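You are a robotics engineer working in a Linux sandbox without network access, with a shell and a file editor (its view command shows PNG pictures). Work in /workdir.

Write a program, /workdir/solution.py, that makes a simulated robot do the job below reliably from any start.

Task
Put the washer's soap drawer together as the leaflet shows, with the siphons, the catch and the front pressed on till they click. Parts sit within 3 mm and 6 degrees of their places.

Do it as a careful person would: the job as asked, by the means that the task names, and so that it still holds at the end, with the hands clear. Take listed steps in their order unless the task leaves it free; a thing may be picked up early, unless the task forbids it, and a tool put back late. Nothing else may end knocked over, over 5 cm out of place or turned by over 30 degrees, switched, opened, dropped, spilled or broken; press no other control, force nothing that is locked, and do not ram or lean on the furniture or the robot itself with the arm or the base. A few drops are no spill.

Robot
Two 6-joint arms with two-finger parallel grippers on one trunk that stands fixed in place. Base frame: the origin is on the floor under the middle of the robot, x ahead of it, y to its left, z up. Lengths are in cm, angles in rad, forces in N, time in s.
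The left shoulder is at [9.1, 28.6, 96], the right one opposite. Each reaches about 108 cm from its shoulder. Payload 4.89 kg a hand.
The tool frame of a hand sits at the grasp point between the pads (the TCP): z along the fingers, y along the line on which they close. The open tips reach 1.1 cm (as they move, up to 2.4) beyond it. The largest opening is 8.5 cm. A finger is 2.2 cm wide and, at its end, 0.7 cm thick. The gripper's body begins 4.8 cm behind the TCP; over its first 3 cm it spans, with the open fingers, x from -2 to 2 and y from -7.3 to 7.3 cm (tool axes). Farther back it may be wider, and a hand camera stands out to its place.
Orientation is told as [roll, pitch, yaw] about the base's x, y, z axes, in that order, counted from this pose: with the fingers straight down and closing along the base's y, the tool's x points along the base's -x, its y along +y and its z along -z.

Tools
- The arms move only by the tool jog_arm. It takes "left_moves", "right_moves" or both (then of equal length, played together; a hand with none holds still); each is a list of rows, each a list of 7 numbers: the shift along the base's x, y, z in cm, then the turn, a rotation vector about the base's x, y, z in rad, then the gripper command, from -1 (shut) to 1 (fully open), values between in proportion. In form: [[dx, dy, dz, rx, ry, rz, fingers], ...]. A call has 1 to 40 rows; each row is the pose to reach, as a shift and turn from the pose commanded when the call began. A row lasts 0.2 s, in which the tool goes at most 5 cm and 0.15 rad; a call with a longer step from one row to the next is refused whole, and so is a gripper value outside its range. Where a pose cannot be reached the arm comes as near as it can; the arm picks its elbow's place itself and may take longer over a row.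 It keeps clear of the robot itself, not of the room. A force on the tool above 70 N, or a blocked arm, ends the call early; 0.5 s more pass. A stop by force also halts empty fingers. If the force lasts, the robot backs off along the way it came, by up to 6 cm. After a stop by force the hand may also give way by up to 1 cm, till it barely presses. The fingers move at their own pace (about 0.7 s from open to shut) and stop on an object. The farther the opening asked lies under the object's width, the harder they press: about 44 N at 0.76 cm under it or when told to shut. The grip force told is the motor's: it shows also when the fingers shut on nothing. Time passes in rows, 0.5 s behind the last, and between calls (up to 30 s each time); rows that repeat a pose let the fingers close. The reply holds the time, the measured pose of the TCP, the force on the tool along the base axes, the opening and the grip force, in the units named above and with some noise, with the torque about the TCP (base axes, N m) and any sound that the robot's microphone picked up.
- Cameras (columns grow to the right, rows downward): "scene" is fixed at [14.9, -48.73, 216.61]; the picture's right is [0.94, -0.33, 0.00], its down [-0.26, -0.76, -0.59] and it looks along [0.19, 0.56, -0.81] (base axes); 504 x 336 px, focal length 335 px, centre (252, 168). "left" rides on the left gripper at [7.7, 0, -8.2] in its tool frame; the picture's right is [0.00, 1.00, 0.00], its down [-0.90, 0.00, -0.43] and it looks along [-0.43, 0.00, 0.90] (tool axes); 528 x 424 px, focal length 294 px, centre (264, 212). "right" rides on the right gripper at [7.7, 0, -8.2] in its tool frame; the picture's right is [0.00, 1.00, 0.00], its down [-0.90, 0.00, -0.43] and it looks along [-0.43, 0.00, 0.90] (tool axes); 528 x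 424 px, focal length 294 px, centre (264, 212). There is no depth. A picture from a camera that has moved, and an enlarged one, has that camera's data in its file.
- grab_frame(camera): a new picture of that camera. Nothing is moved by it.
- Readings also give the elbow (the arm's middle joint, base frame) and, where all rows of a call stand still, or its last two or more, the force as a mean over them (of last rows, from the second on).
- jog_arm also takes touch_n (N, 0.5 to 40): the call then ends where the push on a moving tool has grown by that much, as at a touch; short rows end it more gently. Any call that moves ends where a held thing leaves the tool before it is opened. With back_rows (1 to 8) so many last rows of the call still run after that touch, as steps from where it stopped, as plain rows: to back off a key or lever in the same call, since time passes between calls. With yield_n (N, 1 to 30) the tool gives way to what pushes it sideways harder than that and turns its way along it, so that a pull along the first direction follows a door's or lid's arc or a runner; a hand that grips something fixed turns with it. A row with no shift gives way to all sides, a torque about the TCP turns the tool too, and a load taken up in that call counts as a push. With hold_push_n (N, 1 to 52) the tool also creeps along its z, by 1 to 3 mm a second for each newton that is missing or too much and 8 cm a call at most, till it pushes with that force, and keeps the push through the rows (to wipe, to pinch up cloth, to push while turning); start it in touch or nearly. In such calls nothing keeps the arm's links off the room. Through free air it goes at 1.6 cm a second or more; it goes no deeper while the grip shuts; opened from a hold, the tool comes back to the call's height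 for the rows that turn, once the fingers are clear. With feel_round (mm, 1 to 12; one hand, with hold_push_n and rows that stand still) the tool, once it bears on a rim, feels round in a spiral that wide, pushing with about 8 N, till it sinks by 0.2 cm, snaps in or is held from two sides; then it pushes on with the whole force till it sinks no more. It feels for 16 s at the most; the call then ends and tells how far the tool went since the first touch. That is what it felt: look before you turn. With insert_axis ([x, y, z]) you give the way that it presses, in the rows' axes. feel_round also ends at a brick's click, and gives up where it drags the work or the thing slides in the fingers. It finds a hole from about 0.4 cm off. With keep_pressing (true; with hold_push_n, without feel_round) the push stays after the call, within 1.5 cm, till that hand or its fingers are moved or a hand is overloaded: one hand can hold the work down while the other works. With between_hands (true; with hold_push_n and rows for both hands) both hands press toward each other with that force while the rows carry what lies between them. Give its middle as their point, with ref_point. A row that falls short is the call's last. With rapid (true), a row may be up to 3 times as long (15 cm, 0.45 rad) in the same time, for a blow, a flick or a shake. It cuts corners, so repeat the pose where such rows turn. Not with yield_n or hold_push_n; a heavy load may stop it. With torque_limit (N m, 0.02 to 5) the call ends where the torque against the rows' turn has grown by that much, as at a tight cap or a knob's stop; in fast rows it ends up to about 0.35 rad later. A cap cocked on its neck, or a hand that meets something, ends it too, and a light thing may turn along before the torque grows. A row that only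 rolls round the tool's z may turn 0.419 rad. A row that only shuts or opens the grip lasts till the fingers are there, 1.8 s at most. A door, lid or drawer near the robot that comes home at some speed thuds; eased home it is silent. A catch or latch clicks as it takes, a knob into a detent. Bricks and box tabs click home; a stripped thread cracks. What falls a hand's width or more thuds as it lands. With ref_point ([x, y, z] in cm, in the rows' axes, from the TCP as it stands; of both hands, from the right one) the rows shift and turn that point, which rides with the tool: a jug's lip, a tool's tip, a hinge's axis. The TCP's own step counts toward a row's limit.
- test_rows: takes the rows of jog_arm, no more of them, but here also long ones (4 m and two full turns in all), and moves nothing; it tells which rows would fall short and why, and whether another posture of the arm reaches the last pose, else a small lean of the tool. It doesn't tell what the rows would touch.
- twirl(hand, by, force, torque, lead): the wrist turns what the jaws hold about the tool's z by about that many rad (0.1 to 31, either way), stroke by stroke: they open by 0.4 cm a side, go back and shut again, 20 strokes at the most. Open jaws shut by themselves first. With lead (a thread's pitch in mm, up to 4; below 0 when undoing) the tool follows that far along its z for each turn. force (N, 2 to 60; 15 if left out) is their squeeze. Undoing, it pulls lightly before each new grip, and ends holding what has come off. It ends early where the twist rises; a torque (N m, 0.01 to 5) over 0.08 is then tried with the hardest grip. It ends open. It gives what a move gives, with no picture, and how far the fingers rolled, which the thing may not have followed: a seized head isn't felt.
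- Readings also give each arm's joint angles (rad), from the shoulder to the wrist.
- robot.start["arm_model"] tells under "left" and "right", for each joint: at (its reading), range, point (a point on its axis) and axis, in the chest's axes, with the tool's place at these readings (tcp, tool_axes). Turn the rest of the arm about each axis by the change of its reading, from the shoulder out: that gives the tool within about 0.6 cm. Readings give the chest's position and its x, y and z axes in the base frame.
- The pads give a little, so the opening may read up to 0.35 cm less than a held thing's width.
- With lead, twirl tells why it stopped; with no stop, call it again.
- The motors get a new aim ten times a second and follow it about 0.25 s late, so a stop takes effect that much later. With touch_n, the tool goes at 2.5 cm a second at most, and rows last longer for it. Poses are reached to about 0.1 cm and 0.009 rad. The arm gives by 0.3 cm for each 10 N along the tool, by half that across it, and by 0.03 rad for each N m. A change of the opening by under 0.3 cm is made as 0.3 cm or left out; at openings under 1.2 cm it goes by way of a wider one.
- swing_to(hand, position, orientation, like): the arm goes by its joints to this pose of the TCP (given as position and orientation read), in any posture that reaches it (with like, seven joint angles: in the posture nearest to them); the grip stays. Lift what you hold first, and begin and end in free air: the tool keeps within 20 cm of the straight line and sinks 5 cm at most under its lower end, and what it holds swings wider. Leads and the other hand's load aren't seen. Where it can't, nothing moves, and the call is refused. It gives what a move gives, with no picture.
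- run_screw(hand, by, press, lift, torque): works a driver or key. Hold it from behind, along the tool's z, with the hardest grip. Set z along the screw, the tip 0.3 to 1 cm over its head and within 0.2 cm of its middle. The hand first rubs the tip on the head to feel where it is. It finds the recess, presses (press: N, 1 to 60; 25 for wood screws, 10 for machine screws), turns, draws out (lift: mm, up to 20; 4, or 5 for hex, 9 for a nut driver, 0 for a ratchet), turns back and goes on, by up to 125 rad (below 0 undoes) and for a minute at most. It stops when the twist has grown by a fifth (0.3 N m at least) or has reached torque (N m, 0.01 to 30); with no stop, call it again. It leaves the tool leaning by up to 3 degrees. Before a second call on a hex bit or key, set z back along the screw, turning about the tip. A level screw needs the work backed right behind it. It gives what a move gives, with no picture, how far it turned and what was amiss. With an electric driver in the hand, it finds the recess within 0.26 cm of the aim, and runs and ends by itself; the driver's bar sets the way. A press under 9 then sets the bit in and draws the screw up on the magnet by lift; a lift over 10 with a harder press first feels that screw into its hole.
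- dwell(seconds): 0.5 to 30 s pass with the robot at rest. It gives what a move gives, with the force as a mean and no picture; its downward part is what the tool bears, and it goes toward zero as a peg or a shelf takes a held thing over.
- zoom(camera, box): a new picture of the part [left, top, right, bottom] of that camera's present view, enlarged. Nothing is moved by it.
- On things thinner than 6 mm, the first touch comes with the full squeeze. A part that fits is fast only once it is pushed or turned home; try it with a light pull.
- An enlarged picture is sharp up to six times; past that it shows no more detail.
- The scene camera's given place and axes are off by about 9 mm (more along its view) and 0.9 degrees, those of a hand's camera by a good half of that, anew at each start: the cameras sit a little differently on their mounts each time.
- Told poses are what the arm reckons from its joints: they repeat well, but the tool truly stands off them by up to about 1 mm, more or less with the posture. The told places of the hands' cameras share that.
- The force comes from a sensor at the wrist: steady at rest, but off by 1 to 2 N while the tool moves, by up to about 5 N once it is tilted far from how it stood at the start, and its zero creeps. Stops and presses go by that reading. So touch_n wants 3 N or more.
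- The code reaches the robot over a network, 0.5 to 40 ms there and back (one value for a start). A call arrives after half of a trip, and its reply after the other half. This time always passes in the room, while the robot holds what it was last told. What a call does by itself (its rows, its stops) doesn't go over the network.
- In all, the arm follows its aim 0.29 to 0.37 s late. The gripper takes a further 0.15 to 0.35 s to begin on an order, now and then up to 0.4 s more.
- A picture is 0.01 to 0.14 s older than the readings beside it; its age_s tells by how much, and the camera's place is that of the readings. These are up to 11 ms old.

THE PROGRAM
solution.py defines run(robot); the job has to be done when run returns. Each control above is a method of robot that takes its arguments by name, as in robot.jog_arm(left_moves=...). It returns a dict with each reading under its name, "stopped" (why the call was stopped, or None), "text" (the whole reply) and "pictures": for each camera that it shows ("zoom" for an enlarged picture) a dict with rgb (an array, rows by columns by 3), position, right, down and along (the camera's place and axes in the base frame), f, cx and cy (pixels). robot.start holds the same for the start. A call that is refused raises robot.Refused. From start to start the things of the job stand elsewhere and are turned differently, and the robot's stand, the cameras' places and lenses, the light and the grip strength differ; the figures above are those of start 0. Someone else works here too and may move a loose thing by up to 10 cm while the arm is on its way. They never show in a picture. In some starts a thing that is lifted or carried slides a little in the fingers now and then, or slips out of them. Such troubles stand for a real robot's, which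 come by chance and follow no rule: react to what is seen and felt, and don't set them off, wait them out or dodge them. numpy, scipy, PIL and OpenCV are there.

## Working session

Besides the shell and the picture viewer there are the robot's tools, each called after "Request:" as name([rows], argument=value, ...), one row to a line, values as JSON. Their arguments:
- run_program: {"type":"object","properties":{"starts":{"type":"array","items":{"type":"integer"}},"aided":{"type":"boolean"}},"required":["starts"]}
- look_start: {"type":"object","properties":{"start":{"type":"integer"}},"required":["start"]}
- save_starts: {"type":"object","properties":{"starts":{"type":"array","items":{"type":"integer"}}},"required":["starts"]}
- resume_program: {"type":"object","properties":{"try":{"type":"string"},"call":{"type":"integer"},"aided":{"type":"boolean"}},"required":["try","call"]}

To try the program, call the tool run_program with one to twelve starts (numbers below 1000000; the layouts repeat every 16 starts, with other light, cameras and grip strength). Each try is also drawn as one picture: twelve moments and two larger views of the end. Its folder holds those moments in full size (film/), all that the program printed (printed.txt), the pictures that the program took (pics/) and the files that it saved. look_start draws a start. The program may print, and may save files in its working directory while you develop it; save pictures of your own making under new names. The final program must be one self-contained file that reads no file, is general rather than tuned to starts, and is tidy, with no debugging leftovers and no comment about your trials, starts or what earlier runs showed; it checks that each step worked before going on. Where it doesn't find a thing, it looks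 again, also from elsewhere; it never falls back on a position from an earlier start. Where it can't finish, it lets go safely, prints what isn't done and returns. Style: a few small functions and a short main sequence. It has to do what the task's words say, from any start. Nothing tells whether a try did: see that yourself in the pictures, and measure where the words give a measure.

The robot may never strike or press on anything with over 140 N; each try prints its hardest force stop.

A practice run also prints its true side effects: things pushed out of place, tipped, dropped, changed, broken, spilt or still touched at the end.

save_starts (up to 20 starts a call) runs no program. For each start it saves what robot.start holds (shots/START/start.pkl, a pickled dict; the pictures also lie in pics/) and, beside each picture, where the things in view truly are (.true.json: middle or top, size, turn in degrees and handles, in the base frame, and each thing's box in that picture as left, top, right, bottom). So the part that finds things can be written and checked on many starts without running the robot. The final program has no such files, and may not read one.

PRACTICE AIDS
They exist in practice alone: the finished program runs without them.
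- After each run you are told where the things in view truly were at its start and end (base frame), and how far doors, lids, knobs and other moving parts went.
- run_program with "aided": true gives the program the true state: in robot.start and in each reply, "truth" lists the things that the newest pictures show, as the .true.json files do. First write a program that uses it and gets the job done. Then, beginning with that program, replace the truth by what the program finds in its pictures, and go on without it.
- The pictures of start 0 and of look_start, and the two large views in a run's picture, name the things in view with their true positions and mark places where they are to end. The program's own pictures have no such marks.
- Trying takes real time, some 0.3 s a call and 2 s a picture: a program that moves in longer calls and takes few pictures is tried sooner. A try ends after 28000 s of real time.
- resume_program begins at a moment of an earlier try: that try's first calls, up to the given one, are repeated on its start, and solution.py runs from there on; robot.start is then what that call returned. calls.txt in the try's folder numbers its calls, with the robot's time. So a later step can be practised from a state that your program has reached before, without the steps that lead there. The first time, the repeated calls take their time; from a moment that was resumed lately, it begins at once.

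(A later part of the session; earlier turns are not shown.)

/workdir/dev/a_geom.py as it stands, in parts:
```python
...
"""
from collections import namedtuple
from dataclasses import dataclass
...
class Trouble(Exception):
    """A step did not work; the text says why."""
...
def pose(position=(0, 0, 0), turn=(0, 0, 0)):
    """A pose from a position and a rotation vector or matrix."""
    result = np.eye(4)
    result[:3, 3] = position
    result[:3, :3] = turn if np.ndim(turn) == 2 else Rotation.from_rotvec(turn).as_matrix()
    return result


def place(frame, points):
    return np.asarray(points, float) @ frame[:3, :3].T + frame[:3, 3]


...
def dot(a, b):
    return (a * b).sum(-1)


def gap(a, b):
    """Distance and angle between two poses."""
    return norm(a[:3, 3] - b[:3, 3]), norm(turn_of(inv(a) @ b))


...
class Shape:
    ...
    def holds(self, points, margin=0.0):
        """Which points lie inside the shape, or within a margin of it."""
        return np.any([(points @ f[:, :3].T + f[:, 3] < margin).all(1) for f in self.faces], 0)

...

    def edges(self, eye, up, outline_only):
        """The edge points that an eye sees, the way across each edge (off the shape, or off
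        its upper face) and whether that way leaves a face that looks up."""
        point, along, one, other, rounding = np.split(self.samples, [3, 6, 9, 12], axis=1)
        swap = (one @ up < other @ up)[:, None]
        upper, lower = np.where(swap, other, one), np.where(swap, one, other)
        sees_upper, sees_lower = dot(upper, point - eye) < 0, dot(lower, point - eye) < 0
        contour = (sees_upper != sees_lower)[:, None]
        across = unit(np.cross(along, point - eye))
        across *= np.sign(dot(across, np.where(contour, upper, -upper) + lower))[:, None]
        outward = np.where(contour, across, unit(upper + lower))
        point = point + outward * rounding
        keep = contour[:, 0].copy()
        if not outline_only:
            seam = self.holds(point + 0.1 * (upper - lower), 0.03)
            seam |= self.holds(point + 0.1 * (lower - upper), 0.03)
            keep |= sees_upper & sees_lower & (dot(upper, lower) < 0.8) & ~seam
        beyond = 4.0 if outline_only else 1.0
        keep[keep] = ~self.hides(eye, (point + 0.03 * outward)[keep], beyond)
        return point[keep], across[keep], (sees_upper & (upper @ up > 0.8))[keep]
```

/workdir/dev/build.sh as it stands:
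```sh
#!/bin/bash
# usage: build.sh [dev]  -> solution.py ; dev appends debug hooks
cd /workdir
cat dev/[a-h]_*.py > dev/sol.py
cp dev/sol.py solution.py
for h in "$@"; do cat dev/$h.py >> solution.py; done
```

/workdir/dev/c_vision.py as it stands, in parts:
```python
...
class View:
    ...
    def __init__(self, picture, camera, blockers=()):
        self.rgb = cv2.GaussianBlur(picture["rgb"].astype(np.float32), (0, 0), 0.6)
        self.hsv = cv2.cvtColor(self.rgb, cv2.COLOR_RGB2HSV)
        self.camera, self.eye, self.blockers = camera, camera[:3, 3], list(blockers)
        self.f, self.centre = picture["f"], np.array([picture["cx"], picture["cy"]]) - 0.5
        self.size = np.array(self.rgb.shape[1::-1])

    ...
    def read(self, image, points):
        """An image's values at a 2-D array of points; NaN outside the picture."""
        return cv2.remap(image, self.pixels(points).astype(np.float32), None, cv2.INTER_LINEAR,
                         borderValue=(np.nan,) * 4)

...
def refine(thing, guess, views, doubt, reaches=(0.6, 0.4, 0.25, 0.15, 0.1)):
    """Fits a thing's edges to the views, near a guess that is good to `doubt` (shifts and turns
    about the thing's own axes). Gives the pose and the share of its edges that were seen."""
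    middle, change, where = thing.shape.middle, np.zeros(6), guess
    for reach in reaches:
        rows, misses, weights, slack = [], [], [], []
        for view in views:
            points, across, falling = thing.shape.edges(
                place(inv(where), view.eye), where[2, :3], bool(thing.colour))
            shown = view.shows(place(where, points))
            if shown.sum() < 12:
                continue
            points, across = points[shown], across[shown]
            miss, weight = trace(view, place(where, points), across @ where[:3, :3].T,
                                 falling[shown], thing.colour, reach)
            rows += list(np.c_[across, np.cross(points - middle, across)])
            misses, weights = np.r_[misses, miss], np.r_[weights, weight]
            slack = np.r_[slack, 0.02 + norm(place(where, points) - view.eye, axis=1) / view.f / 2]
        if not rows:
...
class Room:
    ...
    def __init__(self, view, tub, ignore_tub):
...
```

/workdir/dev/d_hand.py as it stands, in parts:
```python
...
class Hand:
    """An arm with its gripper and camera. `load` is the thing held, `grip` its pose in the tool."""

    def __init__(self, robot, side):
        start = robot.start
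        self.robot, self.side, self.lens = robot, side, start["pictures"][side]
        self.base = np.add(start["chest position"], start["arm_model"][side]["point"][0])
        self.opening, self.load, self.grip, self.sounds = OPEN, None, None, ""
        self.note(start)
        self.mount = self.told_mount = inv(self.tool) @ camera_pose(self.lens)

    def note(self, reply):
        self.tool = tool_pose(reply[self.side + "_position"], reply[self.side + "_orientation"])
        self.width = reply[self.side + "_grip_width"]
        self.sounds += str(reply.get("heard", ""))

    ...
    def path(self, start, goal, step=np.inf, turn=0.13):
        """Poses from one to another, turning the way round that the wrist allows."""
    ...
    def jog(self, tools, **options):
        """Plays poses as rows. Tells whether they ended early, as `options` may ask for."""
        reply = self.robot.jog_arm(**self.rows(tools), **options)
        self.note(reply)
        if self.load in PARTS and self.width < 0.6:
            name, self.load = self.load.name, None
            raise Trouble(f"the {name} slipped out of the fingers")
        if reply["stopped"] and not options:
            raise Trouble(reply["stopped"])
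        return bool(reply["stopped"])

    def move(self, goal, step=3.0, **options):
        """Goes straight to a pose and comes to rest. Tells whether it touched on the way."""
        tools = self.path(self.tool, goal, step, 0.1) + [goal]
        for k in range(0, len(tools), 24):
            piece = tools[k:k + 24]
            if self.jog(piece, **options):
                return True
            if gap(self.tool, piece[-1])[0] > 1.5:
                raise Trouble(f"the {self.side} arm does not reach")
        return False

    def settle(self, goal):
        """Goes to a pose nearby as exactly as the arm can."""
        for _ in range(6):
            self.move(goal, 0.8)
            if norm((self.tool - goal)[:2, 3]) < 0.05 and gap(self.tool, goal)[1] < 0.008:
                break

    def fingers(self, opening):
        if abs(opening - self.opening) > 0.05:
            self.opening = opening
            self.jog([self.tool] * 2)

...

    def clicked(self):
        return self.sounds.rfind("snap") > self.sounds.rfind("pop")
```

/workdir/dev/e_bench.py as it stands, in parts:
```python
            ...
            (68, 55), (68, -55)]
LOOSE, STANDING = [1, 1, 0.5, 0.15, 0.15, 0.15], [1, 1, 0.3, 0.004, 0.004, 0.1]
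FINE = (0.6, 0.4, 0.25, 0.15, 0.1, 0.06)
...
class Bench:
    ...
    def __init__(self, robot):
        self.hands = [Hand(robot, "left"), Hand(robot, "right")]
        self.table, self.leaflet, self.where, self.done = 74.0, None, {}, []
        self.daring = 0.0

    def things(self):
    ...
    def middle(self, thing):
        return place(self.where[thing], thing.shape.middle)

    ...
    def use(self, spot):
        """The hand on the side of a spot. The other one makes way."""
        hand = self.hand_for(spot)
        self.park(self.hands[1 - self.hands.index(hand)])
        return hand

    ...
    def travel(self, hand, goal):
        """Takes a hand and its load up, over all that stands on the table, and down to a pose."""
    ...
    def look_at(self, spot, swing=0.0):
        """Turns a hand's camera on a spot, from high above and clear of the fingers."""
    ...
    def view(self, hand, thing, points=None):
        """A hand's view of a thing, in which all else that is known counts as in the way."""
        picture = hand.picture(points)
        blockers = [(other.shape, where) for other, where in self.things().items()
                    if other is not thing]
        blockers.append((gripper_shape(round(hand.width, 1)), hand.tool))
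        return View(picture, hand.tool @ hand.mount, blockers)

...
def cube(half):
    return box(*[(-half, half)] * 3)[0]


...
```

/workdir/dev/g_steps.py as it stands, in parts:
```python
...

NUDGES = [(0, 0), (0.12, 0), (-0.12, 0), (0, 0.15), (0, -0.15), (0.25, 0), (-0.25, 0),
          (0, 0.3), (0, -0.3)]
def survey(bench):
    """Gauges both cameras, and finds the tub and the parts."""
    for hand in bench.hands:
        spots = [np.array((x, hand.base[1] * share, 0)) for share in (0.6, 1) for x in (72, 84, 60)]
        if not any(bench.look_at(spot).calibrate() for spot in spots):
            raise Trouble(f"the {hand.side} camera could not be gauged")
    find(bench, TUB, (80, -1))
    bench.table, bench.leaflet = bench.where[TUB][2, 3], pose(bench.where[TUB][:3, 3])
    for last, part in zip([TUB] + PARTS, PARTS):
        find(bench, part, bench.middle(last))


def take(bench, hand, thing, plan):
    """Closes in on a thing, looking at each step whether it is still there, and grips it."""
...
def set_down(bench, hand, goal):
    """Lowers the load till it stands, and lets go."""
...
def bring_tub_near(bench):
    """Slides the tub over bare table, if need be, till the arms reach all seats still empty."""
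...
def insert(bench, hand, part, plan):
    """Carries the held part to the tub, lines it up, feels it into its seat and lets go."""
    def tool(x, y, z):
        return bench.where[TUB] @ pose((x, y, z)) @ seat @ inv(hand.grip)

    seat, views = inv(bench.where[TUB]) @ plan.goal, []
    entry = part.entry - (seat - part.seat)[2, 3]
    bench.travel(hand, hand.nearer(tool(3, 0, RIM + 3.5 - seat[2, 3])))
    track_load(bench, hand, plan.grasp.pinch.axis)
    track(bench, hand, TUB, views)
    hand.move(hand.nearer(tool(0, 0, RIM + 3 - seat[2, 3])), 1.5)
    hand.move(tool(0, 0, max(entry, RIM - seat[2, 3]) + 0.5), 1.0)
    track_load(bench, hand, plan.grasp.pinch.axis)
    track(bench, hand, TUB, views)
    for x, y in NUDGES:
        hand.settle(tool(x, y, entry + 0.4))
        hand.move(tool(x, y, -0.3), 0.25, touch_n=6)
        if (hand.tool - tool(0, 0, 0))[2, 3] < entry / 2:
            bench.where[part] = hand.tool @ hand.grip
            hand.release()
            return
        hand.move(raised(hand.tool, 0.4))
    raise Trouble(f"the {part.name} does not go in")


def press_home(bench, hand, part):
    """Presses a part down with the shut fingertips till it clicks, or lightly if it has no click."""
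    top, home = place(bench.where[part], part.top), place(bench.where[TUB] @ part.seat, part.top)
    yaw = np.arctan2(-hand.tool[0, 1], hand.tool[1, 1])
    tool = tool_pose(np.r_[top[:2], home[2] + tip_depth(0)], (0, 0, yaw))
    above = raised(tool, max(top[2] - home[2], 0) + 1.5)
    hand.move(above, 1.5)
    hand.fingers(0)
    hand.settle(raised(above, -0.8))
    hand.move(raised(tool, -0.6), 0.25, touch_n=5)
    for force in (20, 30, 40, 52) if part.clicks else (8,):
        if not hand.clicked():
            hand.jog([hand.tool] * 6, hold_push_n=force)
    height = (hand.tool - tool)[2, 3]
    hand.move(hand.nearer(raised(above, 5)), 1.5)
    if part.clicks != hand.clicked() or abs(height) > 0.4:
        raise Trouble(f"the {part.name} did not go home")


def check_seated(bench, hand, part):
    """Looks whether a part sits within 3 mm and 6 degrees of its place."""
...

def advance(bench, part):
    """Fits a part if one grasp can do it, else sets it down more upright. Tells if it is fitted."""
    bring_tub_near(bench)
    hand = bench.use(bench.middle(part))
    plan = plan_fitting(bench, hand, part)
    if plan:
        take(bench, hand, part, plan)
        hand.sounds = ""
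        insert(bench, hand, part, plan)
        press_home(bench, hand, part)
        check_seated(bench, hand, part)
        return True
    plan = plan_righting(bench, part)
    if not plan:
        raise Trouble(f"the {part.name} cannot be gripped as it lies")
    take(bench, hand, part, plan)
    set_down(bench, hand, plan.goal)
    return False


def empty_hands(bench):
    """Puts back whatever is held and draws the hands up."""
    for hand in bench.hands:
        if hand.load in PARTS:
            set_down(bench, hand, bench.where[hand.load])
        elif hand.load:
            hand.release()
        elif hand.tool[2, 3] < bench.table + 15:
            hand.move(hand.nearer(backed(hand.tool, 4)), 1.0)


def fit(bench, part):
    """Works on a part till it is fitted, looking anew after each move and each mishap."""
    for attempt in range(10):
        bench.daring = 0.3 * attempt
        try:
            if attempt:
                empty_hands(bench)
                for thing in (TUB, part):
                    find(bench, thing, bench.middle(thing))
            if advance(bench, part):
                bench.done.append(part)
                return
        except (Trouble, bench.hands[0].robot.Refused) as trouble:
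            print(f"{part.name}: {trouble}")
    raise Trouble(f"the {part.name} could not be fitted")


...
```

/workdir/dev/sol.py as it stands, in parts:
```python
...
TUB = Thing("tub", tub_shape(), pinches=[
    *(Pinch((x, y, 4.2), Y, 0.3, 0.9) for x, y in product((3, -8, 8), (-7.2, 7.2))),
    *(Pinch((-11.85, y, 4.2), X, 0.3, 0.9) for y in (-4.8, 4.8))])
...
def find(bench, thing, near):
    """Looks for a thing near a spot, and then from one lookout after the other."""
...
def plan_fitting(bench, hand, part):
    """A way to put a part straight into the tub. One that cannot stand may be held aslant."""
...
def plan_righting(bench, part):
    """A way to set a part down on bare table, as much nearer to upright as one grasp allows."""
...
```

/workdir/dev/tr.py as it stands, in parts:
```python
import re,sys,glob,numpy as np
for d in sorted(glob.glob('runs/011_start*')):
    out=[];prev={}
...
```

View /tmp/m.png

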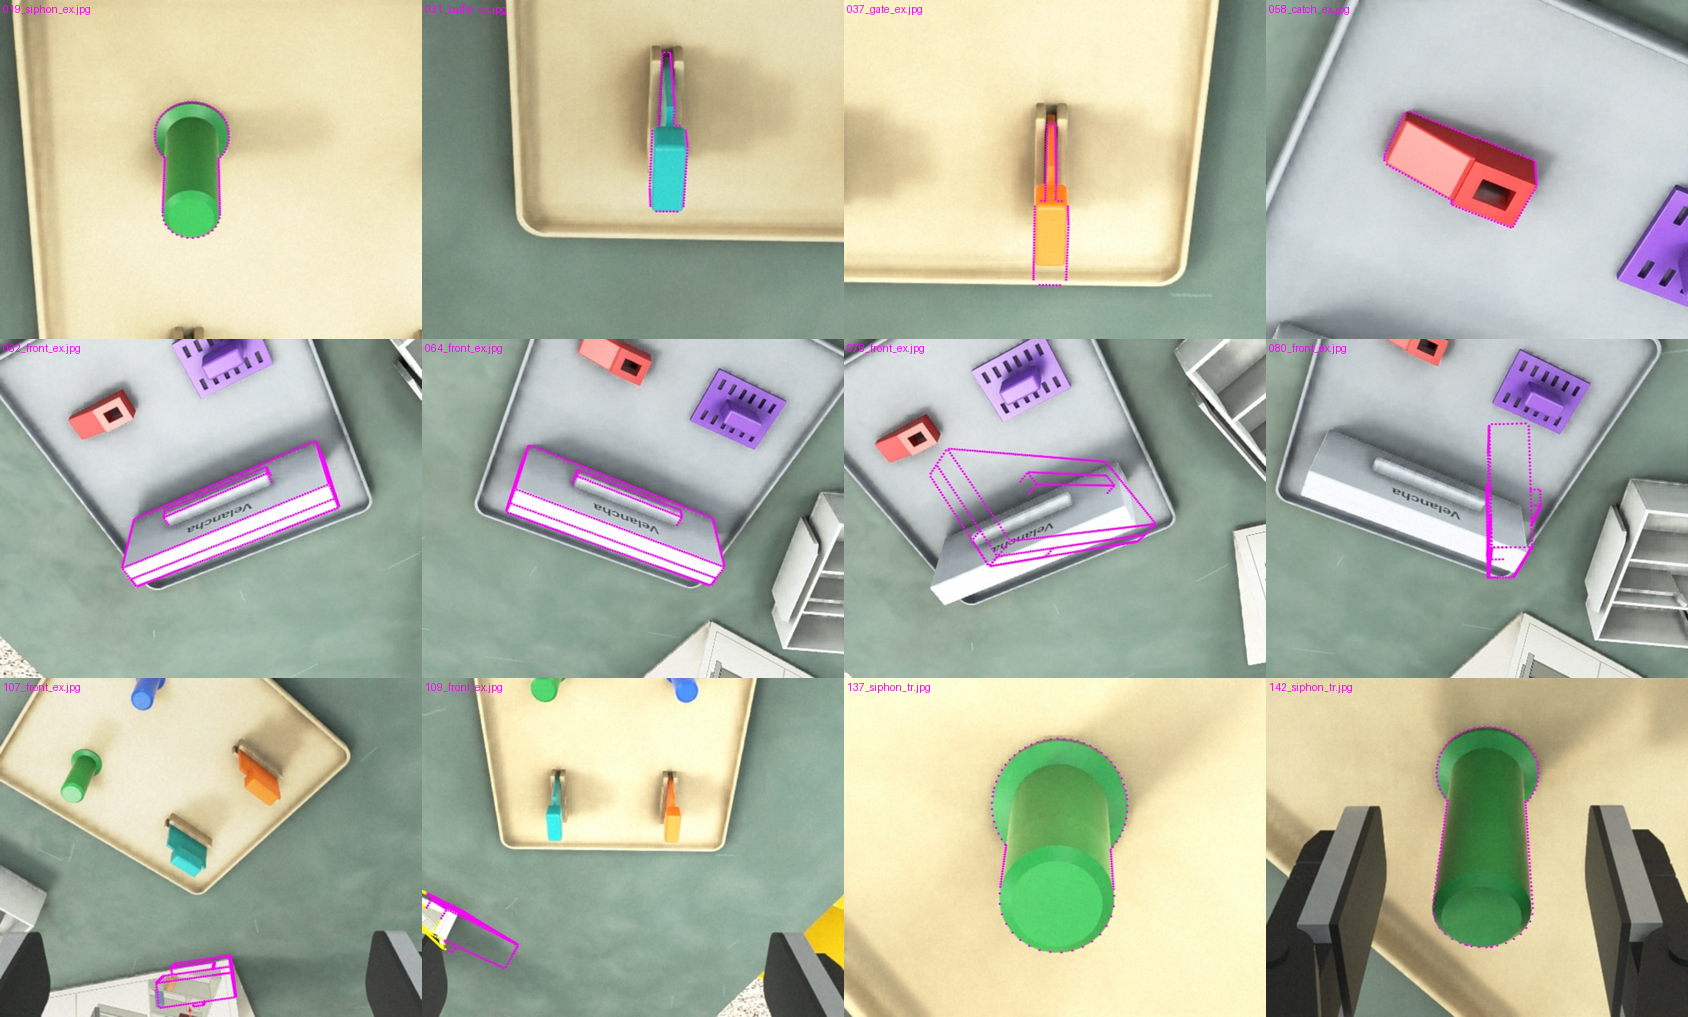

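```bash
cd /workdir; python3 - <<'E'
a=open('dev/a_geom.py').read()
old=a[a.index("        keep = contour[:, 0].copy()"):a.index("        beyond = 4.0")]
a=a.replace(old,'''        keep = contour[:, 0].copy()
        if not outline_only:
            keep |= sees_upper & sees_lower & (dot(upper, lower) < 0.8)
            for way in (upper - lower, lower - upper):   # where two blocks join there is no edge
                keep[keep] = ~self.holds((point + 0.1 * way)[keep], 0.0)
''')
a=a.replace("def edges(self, eye, up, outline_only):","def edges(self, eye, up, outline_only, stride=1):").replace("np.split(self.samples, [3","np.split(self.samples[::stride], [3")
open('dev/a_geom.py','w').write(a)
c=open('dev/c_vision.py').read()
c=c.replace('''where[2, :3],
                                              bool(thing.colour))
        keep''','''where[2, :3],
                                              bool(thing.colour), 2 if thing.colour else 3)
        keep''')
open('dev/c_vision.py','w').write(c)

d=open('dev/d_hand.py').read()
i=d.index('    def move('); j=d.index('    def fingers')
d=d[:i]+'''    def move(self, goal, step=3.0, **options):
        """Goes straight to a pose and comes to rest. Tells whether it touched on the way."""
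        for _ in range(4):
            tools = self.path(self.tool, goal, step, 0.1) + [goal]
            touched = self.jog(tools[:28], **options)
            if touched or len(tools) <= 28:
                return touched
        raise Trouble(f"the {self.side} arm does not get there")

    def settle(self, goal, point=(0, 0, 0)):
        """Goes to a pose nearby, minding most where a point of the tool's frame comes to lie."""
        self.move(goal, 0.8)
        for _ in range(6):
            miss = place(goal, point) - place(self.tool, point)
            if norm(miss[:2]) > 0.04:
                self.jog([pose(miss) @ self.tool] * 2)

'''+d[j:]
d=d.replace('''        if reply["stopped"] and not options:''','''        if "out of reach" in reply["text"] and gap(self.tool, tools[-1])[0] > 0.5:
            raise Trouble(f"the {self.side} arm does not reach")
        if reply["stopped"] and not options:''')
d=d.replace("def __init__(self, robot, side):","def __init__(self, robot, side, sounds):")
d=d.replace('''OPEN, None, None, ""''','''OPEN, None, None, sounds''')
d=d.replace('''        self.sounds += str(reply.get("heard", ""))''','''        self.sounds += re.findall("snap|pop", str(reply.get("heard")))''')
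d=d[:d.index('\n    def clicked')]
open('dev/d_hand.py','w').write(d)
a=open('dev/a_geom.py').read().replace("from collections","import re\nfrom collections"); open('dev/a_geom.py','w').write(a)

e=open('dev/e_bench.py').read()
e=e.replace('''        self.hands = [Hand(robot, "left"), Hand(robot, "right")]
        self.table, self.leaflet, self.where, self.done = 74.0, None, {}, []
        self.daring = 0.0
''','''        self.where, self.done, self.sounds = {}, [], []
        self.hands = [Hand(robot, side, self.sounds) for side in ("left", "right")]
        self.leaflet, self.daring = None, 0.0

    @property
    def table(self):
        return self.where[TUB][2, 3] if TUB in self.where else TABLE_HEIGHT

    @property
    def clicked(self):
        return self.sounds[-1:] == ["snap"]
''')
e=e.replace("LOOSE, STANDING =","TABLE_HEIGHT = 74.0   # roughly; it is measured once the tub is found\nLOOSE, STANDING =")
open('dev/e_bench.py','w').write(e)

g=open('dev/g_steps.py').read()
g=g.replace("    bench.table, bench.leaflet = bench.where[TUB][2, 3], pose(bench.where[TUB][:3, 3])\n","    bench.leaflet = pose(bench.where[TUB][:3, 3])\n")
g=g.replace("hand.clicked()","bench.clicked")
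g=g.replace("    hand.move(above, 1.5)\n    hand.fingers(0)","    (hand.move if gap(hand.tool, above)[0] < 6 else lambda t: bench.travel(hand, t))(above)\n    hand.fingers(0)")
g=g.replace("hand.settle(tool(x, y, entry + 0.4))","hand.settle(tool(x, y, entry + 0.4), hand.grip[:3, 3])")
i=g.index('def advance'); j=g.index('def empty_hands')
g=g[:i]+'''def in_seat(bench, part):
    """Whether a part was last seen well on its way into its seat."""
    off = inv(bench.where[TUB] @ part.seat) @ bench.where[part]
    return norm(off[:2, 3]) < 0.5 and off[2, 3] < part.entry / 2 and off[2, 2] > 0.985


def advance(bench, part):
    """Fits a part if one grasp can do it, else sets it down more upright. Tells if it is fitted."""
    bring_tub_near(bench)
    hand = bench.use(bench.middle(part))
    if not in_seat(bench, part):
        fitting = plan_fitting(bench, hand, part)
        plan = fitting or plan_righting(bench, part)
        if not plan:
            raise Trouble(f"the {part.name} cannot be gripped as it lies")
        take(bench, hand, part, plan)
        if not fitting:
            set_down(bench, hand, plan.goal)
            return False
        bench.sounds.clear()
        insert(bench, hand, part, plan)
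    press_home(bench, hand, part)
    check_seated(bench, hand, part)
    return True


'''+g[j:]
open('dev/g_steps.py','w').write(g)
E
cat > dev/cheat.py <<'E'


# ---- aided data collection: the truth stands in for the search, and no check on support raises
def _tpose(thing):
    t = _T[thing]; m = np.array([.4, 0, 2.52]) if thing is TUB else thing.shape.middle
    return pose(t['centre'], Z * np.radians(t['yaw'])) @ pose(-m)
def suspects(bench, thing, view):
    return [np.array(_T[thing]['centre']) + np.random.uniform(-1, 1, 3)] if thing in _T else []
_examine = examine
def examine(bench, thing, spot):
    views = []
    for swing in (-0.45, 0.45):
        hand = bench.look_at(spot, swing)
        views.append(bench.view(hand, thing, spot + cube(0.7 * thing.shape.radius + 1.5)))
    if _T[thing]['tilt'] > 5: raise SystemExit
    bench.where[thing] = _tpose(thing); return True
_refine2 = refine
def refine(thing, guess, views, doubt, *a):
    w, s = _refine2(thing, guess, views, doubt, *a)
    if thing in _T and norm(place(w, thing.shape.middle) - place(_tpose(thing), thing.shape.middle)) < 1: s = max(s, .6)
    return w, s
E
sed -i 's/for attempt in range(10):/for attempt in range(ATTEMPTS):/; s/^NUDGES = /ATTEMPTS = 10\nNUDGES = /' dev/g_steps.py; echo "ATTEMPTS = 3" >> dev/cheat.py
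dev/build.sh hook cheat
```

```text
(no output)
```

Request:
run_program(starts=[16,33,50], aided=true)

```text
start 16: the program ran to its end; ended at 511 s after 386 calls; force stops 0; side effects: none; picture: runs/016_start16/film.png
truly, at the start (base frame, cm): dispenser drawer tub middle [91.1, 6.5, 76.5], turned -107.0 degrees; orange gate middle [95.2, 49.8, 77.3], turned -91.0 degrees; teal baffle middle [95.1, 39.8, 77.3], turned -91.0 degrees; softener grille middle [85.3, -18.3, 75.7], turned -91.0 degrees; blue siphon middle [83.7, 49.9, 77.1], turned -91.0 degrees; green siphon middle [83.6, 39.9, 77.1], turned -91.0 degrees; release catch middle [85.1, -28.6, 75.2], turned -91.0 degrees; drawer front middle [95.1, -23.5, 77.8], turned 179.0 degrees; siphon tray middle [89.2, 44.9, 74.9], turned -91.0 degrees
truly, at the end (base frame, cm): dispenser drawer tub middle [78.1, 2.4, 76.5], turned -90.0 degrees; orange gate middle [73.3, 5.9, 77.3], turned 90.0 degrees; teal baffle middle [82.8, 0.9, 77.3], turned -90.0 degrees; softener grille middle [78.1, -5.9, 78.9], turned -90.0 degrees; blue siphon middle [78.1, 5.3, 77.1], turned -125.0 degrees; green siphon middle [82.8, 9.9, 77.1], turned -113.0 degrees; release catch middle [78.0, 11.3, 78.6], turned -89.0 degrees; drawer front middle [78.2, -10.8, 77.4], turned -90.0 degrees
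The drawer is put together.

start 33: the program ran to its end; ended at 551 s after 466 calls; force stops 0; side effects: none; picture: runs/016_start33/film.png
truly, at the start (base frame, cm): dispenser drawer tub middle [80.1, -8.5, 76.5], turned -83.0 degrees; orange gate middle [80.3, 28.0, 77.3], turned -117.0 degrees; teal baffle middle [75.7, 19.1, 77.3], turned -117.0 degrees; softener grille middle [68.7, -36.1, 75.7], turned -88.0 degrees; blue siphon middle [70.0, 33.2, 77.1], turned -117.0 degrees; green siphon middle [65.5, 24.3, 77.1], turned -117.0 degrees; release catch middle [69.1, -46.3, 75.2], turned -88.0 degrees; drawer front middle [78.8, -40.7, 77.8], turned -178.0 degrees; siphon tray middle [72.6, 26.2, 74.9], turned -117.0 degrees; drawer front tray middle [73.9, -40.9, 74.7], turned -88.0 degrees
truly, at the end (base frame, cm): dispenser drawer tub middle [75.4, -6.7, 76.5], turned -83.0 degrees; orange gate middle [70.3, -3.8, 77.3], turned 97.0 degrees; teal baffle middle [80.4, -7.7, 77.3], turned 97.0 degrees; softener grille middle [76.4, -15.0, 78.9], turned -83.0 degrees; blue siphon middle [75.1, -3.8, 77.1], turned -145.0 degrees; green siphon middle [79.3, 1.2, 77.1], turned -127.0 degrees; release catch middle [74.4, 2.1, 78.6], turned -83.0 degrees; drawer front middle [76.9, -19.8, 77.4], turned -83.0 degrees; drawer front tray middle [73.9, -40.9, 74.7], turned -88.0 degrees; siphon tray middle [72.6, 26.2, 74.9], turned -117.0 degrees
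front: the front slipped out of the fingers
The drawer is put together.

start 50: the program ran to its end; ended at 512 s after 387 calls; force stops 0; side effects: none; picture: runs/016_start50/film.png
truly, at the start (base frame, cm): dispenser drawer tub middle [78.4, 4.2, 76.5], turned -86.0 degrees; orange gate middle [77.9, 38.5, 77.3], turned -97.0 degrees; teal baffle middle [76.7, 28.6, 77.3], turned -97.0 degrees; softener grille middle [67.7, -27.7, 75.7], turned -67.0 degrees; blue siphon middle [66.4, 39.8, 77.1], turned -97.0 degrees; green siphon middle [65.3, 29.9, 77.1], turned -97.0 degrees; release catch middle [71.7, -37.2, 75.2], turned -67.0 degrees; drawer front middle [78.8, -28.5, 77.8], turned -157.0 degrees; drawer front tray middle [74.2, -30.4, 74.7], turned -67.0 degrees; siphon tray middle [71.3, 34.2, 74.9], turned -97.0 degrees
truly, at the end (base frame, cm): dispenser drawer tub middle [78.5, 4.4, 76.5], turned -69.0 degrees; orange gate middle [72.8, 5.8, 77.3], turned 111.0 degrees; teal baffle middle [83.5, 4.7, 77.3], turned -69.0 degrees; softener grille middle [81.5, -3.3, 78.9], turned -68.0 degrees; blue siphon middle [77.4, 7.1, 77.1], turned -107.0 degrees; green siphon middle [80.2, 13.0, 77.1], turned -107.0 degrees; drawer front middle [83.2, -7.9, 77.4], turned -69.0 degrees; siphon tray middle [71.3, 34.2, 74.9], turned -97.0 degrees; drawer front tray middle [74.2, -30.4, 74.7], turned -67.0 degrees
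teal baffle: the teal baffle is not seen in its place
The drawer is put together.
```

```bash
cd /workdir; cat > dev/sum.py <<'E'
import sys,re,glob
for d in sys.argv[1:]:
    print('==',d)
    L=open(d+'/log.txt').read().split('\n'); cur=None; out=[]
    for l in L:
        b=l[l.find(']')+2:]; n=l[1:4].strip()
        if b.startswith('advance'): out.append(f'{n} {b[8:14]}:')
        if not out: 
            if 'TROUBLE' in b or ('examine' in b and 'False' in b): print('  ',l[:110])
            continue
        if b.startswith('plan'):
            m=re.findall(r'\[([^\]]*)\]',b); out[-1]+=(' TUB' if 'plan tub' in b else '')+(' NOPLAN' if 'NONE' in b else ' p'+'>'.join(','.join(x.replace('.','').replace('-0','0').split()) for x in m[1:3])+re.search(r'cost (\S+)',b).expand(r' c\1'))
        if b.startswith('  track'): out[-1]+=' '+('T' if 'tub' in b else 't')+re.search(r'(\d\.\d\d) \d\.\d\d single',b)[1][-2:]
        if b.startswith('  load'):
            m=re.search(r'(\d\.\d\d) shift\(tool\) \[([^\]]*)\] turn \[([^\]]*)\]',b); s=[float(x) for x in m[2].split()]; out[-1]+=f' L{m[1][-2:]}({s[0]:+.2f},{s[2]:+.2f},{float(m[3].split()[1]):+.0f})'
        if b.startswith('insert'): out[-1]+=' |'
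        if b.startswith('set_down'): out[-1]+=' SETDOWN'
        if b.startswith('examine'): out[-1]+=' ex'+('' if 'True' in b else 'FAIL')+re.search(r'last (\S+)',b)[1][-2:]
        if "'touch_n': 6" in b: out[-1]+=' i'
        if 'hold_push' in b: out[-1]+=' '+re.search(r"hold_push_n': (\d+)",b)[1]
        if 'HEARD' in b: out[-1]+='*'+b.split('HEARD ')[1]
        if b.startswith('check '):
            m=re.search(r'(\d\.\d\d) \[([^\]]*)\]',b); out[-1]+=f" ck{m[1][-2:]}[{','.join('%.2f'%float(x) for x in m[2].split())}]"
        if 'TROUBLE' in b or 'REFUSED' in b: out[-1]+=f' !!{n} '+b[11:90]
    print('\n'.join(out))
E
python3 dev/sum.py runs/016_*
```

```text
== runs/016_start16
56 green : TUB p0,0,-107>0,0,-90 c0.00 T93 T92 T78 p0,0,-1>0,0,-23 c0.00 t85 t84 t55 | L94(+0.09,-0.09,-1) T92 L95(+0.01,-0.01,-0) T88 i 20 30 40*snap T92 ck59[-0.01,-0.01,0.01]
123 blue s: p0,0,10>0,0,-23 c0.00 t84 t99 t73 | L97(+0.08,-0.12,-1) T94 L97(-0.01,+0.01,+0) T87 i 20*snap T98 ck91[-0.01,-0.01,0.02]
164 teal b: p0,0,-91>0,0,-90 c0.00 t54 t61 t58 | L87(+0.12,+0.01,-1) T98 L87(-0.00,+0.00,-0) T99 i 8 T96 ck91[-0.09,-0.05,-0.04]
203 orange: p0,0,89>0,0,-90 c0.00 t64 t66 t66 | L76(-0.10,-0.01,-1) T96 L72(-0.02,+0.01,+0) T93 i 8 T96 ck53[0.22,0.04,-0.01]
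239 grille: p0,0,89>0,0,90 c0.00 t00 t00 t99 | L00(-0.04,-0.01,+1) T94 L98(+0.02,-0.02,+1) T81 i 8 T95 ck95[0.03,0.05,-0.06]
281 catch: p0,0,89>0,1,90 c0.00 t93 t96 t94 | L00(+0.00,-0.00,-1) T00 L95(-0.00,+0.03,-1) T98 i 20*snap T99 ck91[-0.00,-0.01,-0.00]
316 front: p0,-23,89>0,-23,180 c1.75 t97 t96 t88 | L93(-0.21,-0.08,-0) T93 L95(-0.06,+0.02,+0) T96 i i 20*snap T97 ck95[0.03,0.03,-0.01]
== runs/016_start33
56 green : TUB p0,0,97>0,0,97 c0.00 T84 T95 T81 p0,0,-16>0,0,-27 c0.00 t78 t66 t55 | L82(+0.03,-0.07,-0) T88 L92(+0.02,-0.02,-0) T89 i 20 30 40*snap T89 ck56[-0.01,-0.02,0.01]
125 blue s: p0,0,-5>0,0,-27 c0.00 t65 t73 t44 | L00(+0.03,-0.09,-1) T89 L91(+0.01,-0.01,-0) T95 i 20*snap T96 ck68[-0.01,-0.01,0.01]
170 teal b: p0,0,63>0,0,-83 c0.00 t56 t62 t64 | L82(-0.10,-0.01,-1) T00 L84(-0.03,+0.57,+0) T99 i 8 T99 ck54[-0.04,0.03,-0.04]
211 orange: p0,0,63>0,0,-83 c0.00 t66 t65 t65 | L89(-0.10,+0.33,-1) T99 L90(-0.02,+0.03,+0) T97 i 8 T98 ck49[-0.07,0.05,-0.01]
248 grille: p0,0,2>0,0,7 c0.30 t98 t00 t00 | L00(+0.01,-0.04,-2) T87 L95(+0.03,-0.06,+1) T76 i 8 T89 ck97[0.01,0.05,0.00]
282 catch: p0,0,92>0,0,97 c0.00 t94 t93 t93 | L97(+0.04,+0.09,-1) T99 L98(+0.01,-0.02,+0) T96 i 20*snap T98 ck94[-0.01,-0.01,-0.02]
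329 front: NOPLAN p0,0,-88>0,0,67 c0.00 t94 t92 t92 SETDOWN !!411 set_down the front slipped out of the fingers
425 front: p0,0,-88>0,0,7 c0.00 t93 t94 t93 | L89(-0.04,-0.02,-0) T95 L93(+0.03,+0.05,+1) T00 i 20*snap T99 ck94[0.05,-0.01,-0.03]
== runs/016_start50
56 green : TUB p0,0,-86>0,0,-69 c0.00 T61 T70 T82 p0,0,-7>0,0,-13 c0.00 t73 t99 t77 | L90(-0.00,-0.10,-0) T65 L93(+0.01,-0.01,-0) T51 i 20*snap T56 ck54[0.02,-0.01,0.06]
117 blue s: p0,0,-7>0,0,-12 c0.00 t98 t98 t77 | L90(-0.03,-0.08,-0) T57 L97(+0.02,-0.02,-0) T63 i 20*snap T56 ck85[-0.01,-0.06,0.02]
160 teal b: p0,0,-97>1,1,-68 c0.00 t57 t63 t66 | L89(-0.03,-0.13,-1) T69 L91(-0.03,+0.04,+0) T84 i 8 T74 !!200 check_seated the teal baffle is not seen in its place
213 teal b: 8 T52 ck96[-0.02,-0.11,-0.06]
229 orange: p0,0,83>0,0,-68 c0.00 t64 t64 t65 | L77(+0.04,-0.13,-1) T74 L69(-0.00,+0.00,+0) T64 i 8 T67 ck32[-0.29,0.01,-0.02]
266 grille: p0,0,23>1,0,22 c0.30 t99 t00 t00 | L00(-0.02,-0.03,-1) T95 L00(+0.00,+0.01,-0) T93 i 8 T90 ck00[-0.02,0.01,0.02]
307 catch: p0,0,-67>0,0,-69 c0.00 t00 t99 t97 | L00(-0.01,+0.02,-1) T95 L00(-0.05,+0.06,-0) T96 i 20 30*snap T98 ck00[0.07,0.01,-0.04]
343 front: p0,0,-67>0,0,21 c0.00 t91 t90 t87 | L82(+0.00,-0.06,+0) T95 L89(+0.00,+0.01,-0) T00 i 20*snap T00 ck94[0.03,-0.02,-0.03]
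```

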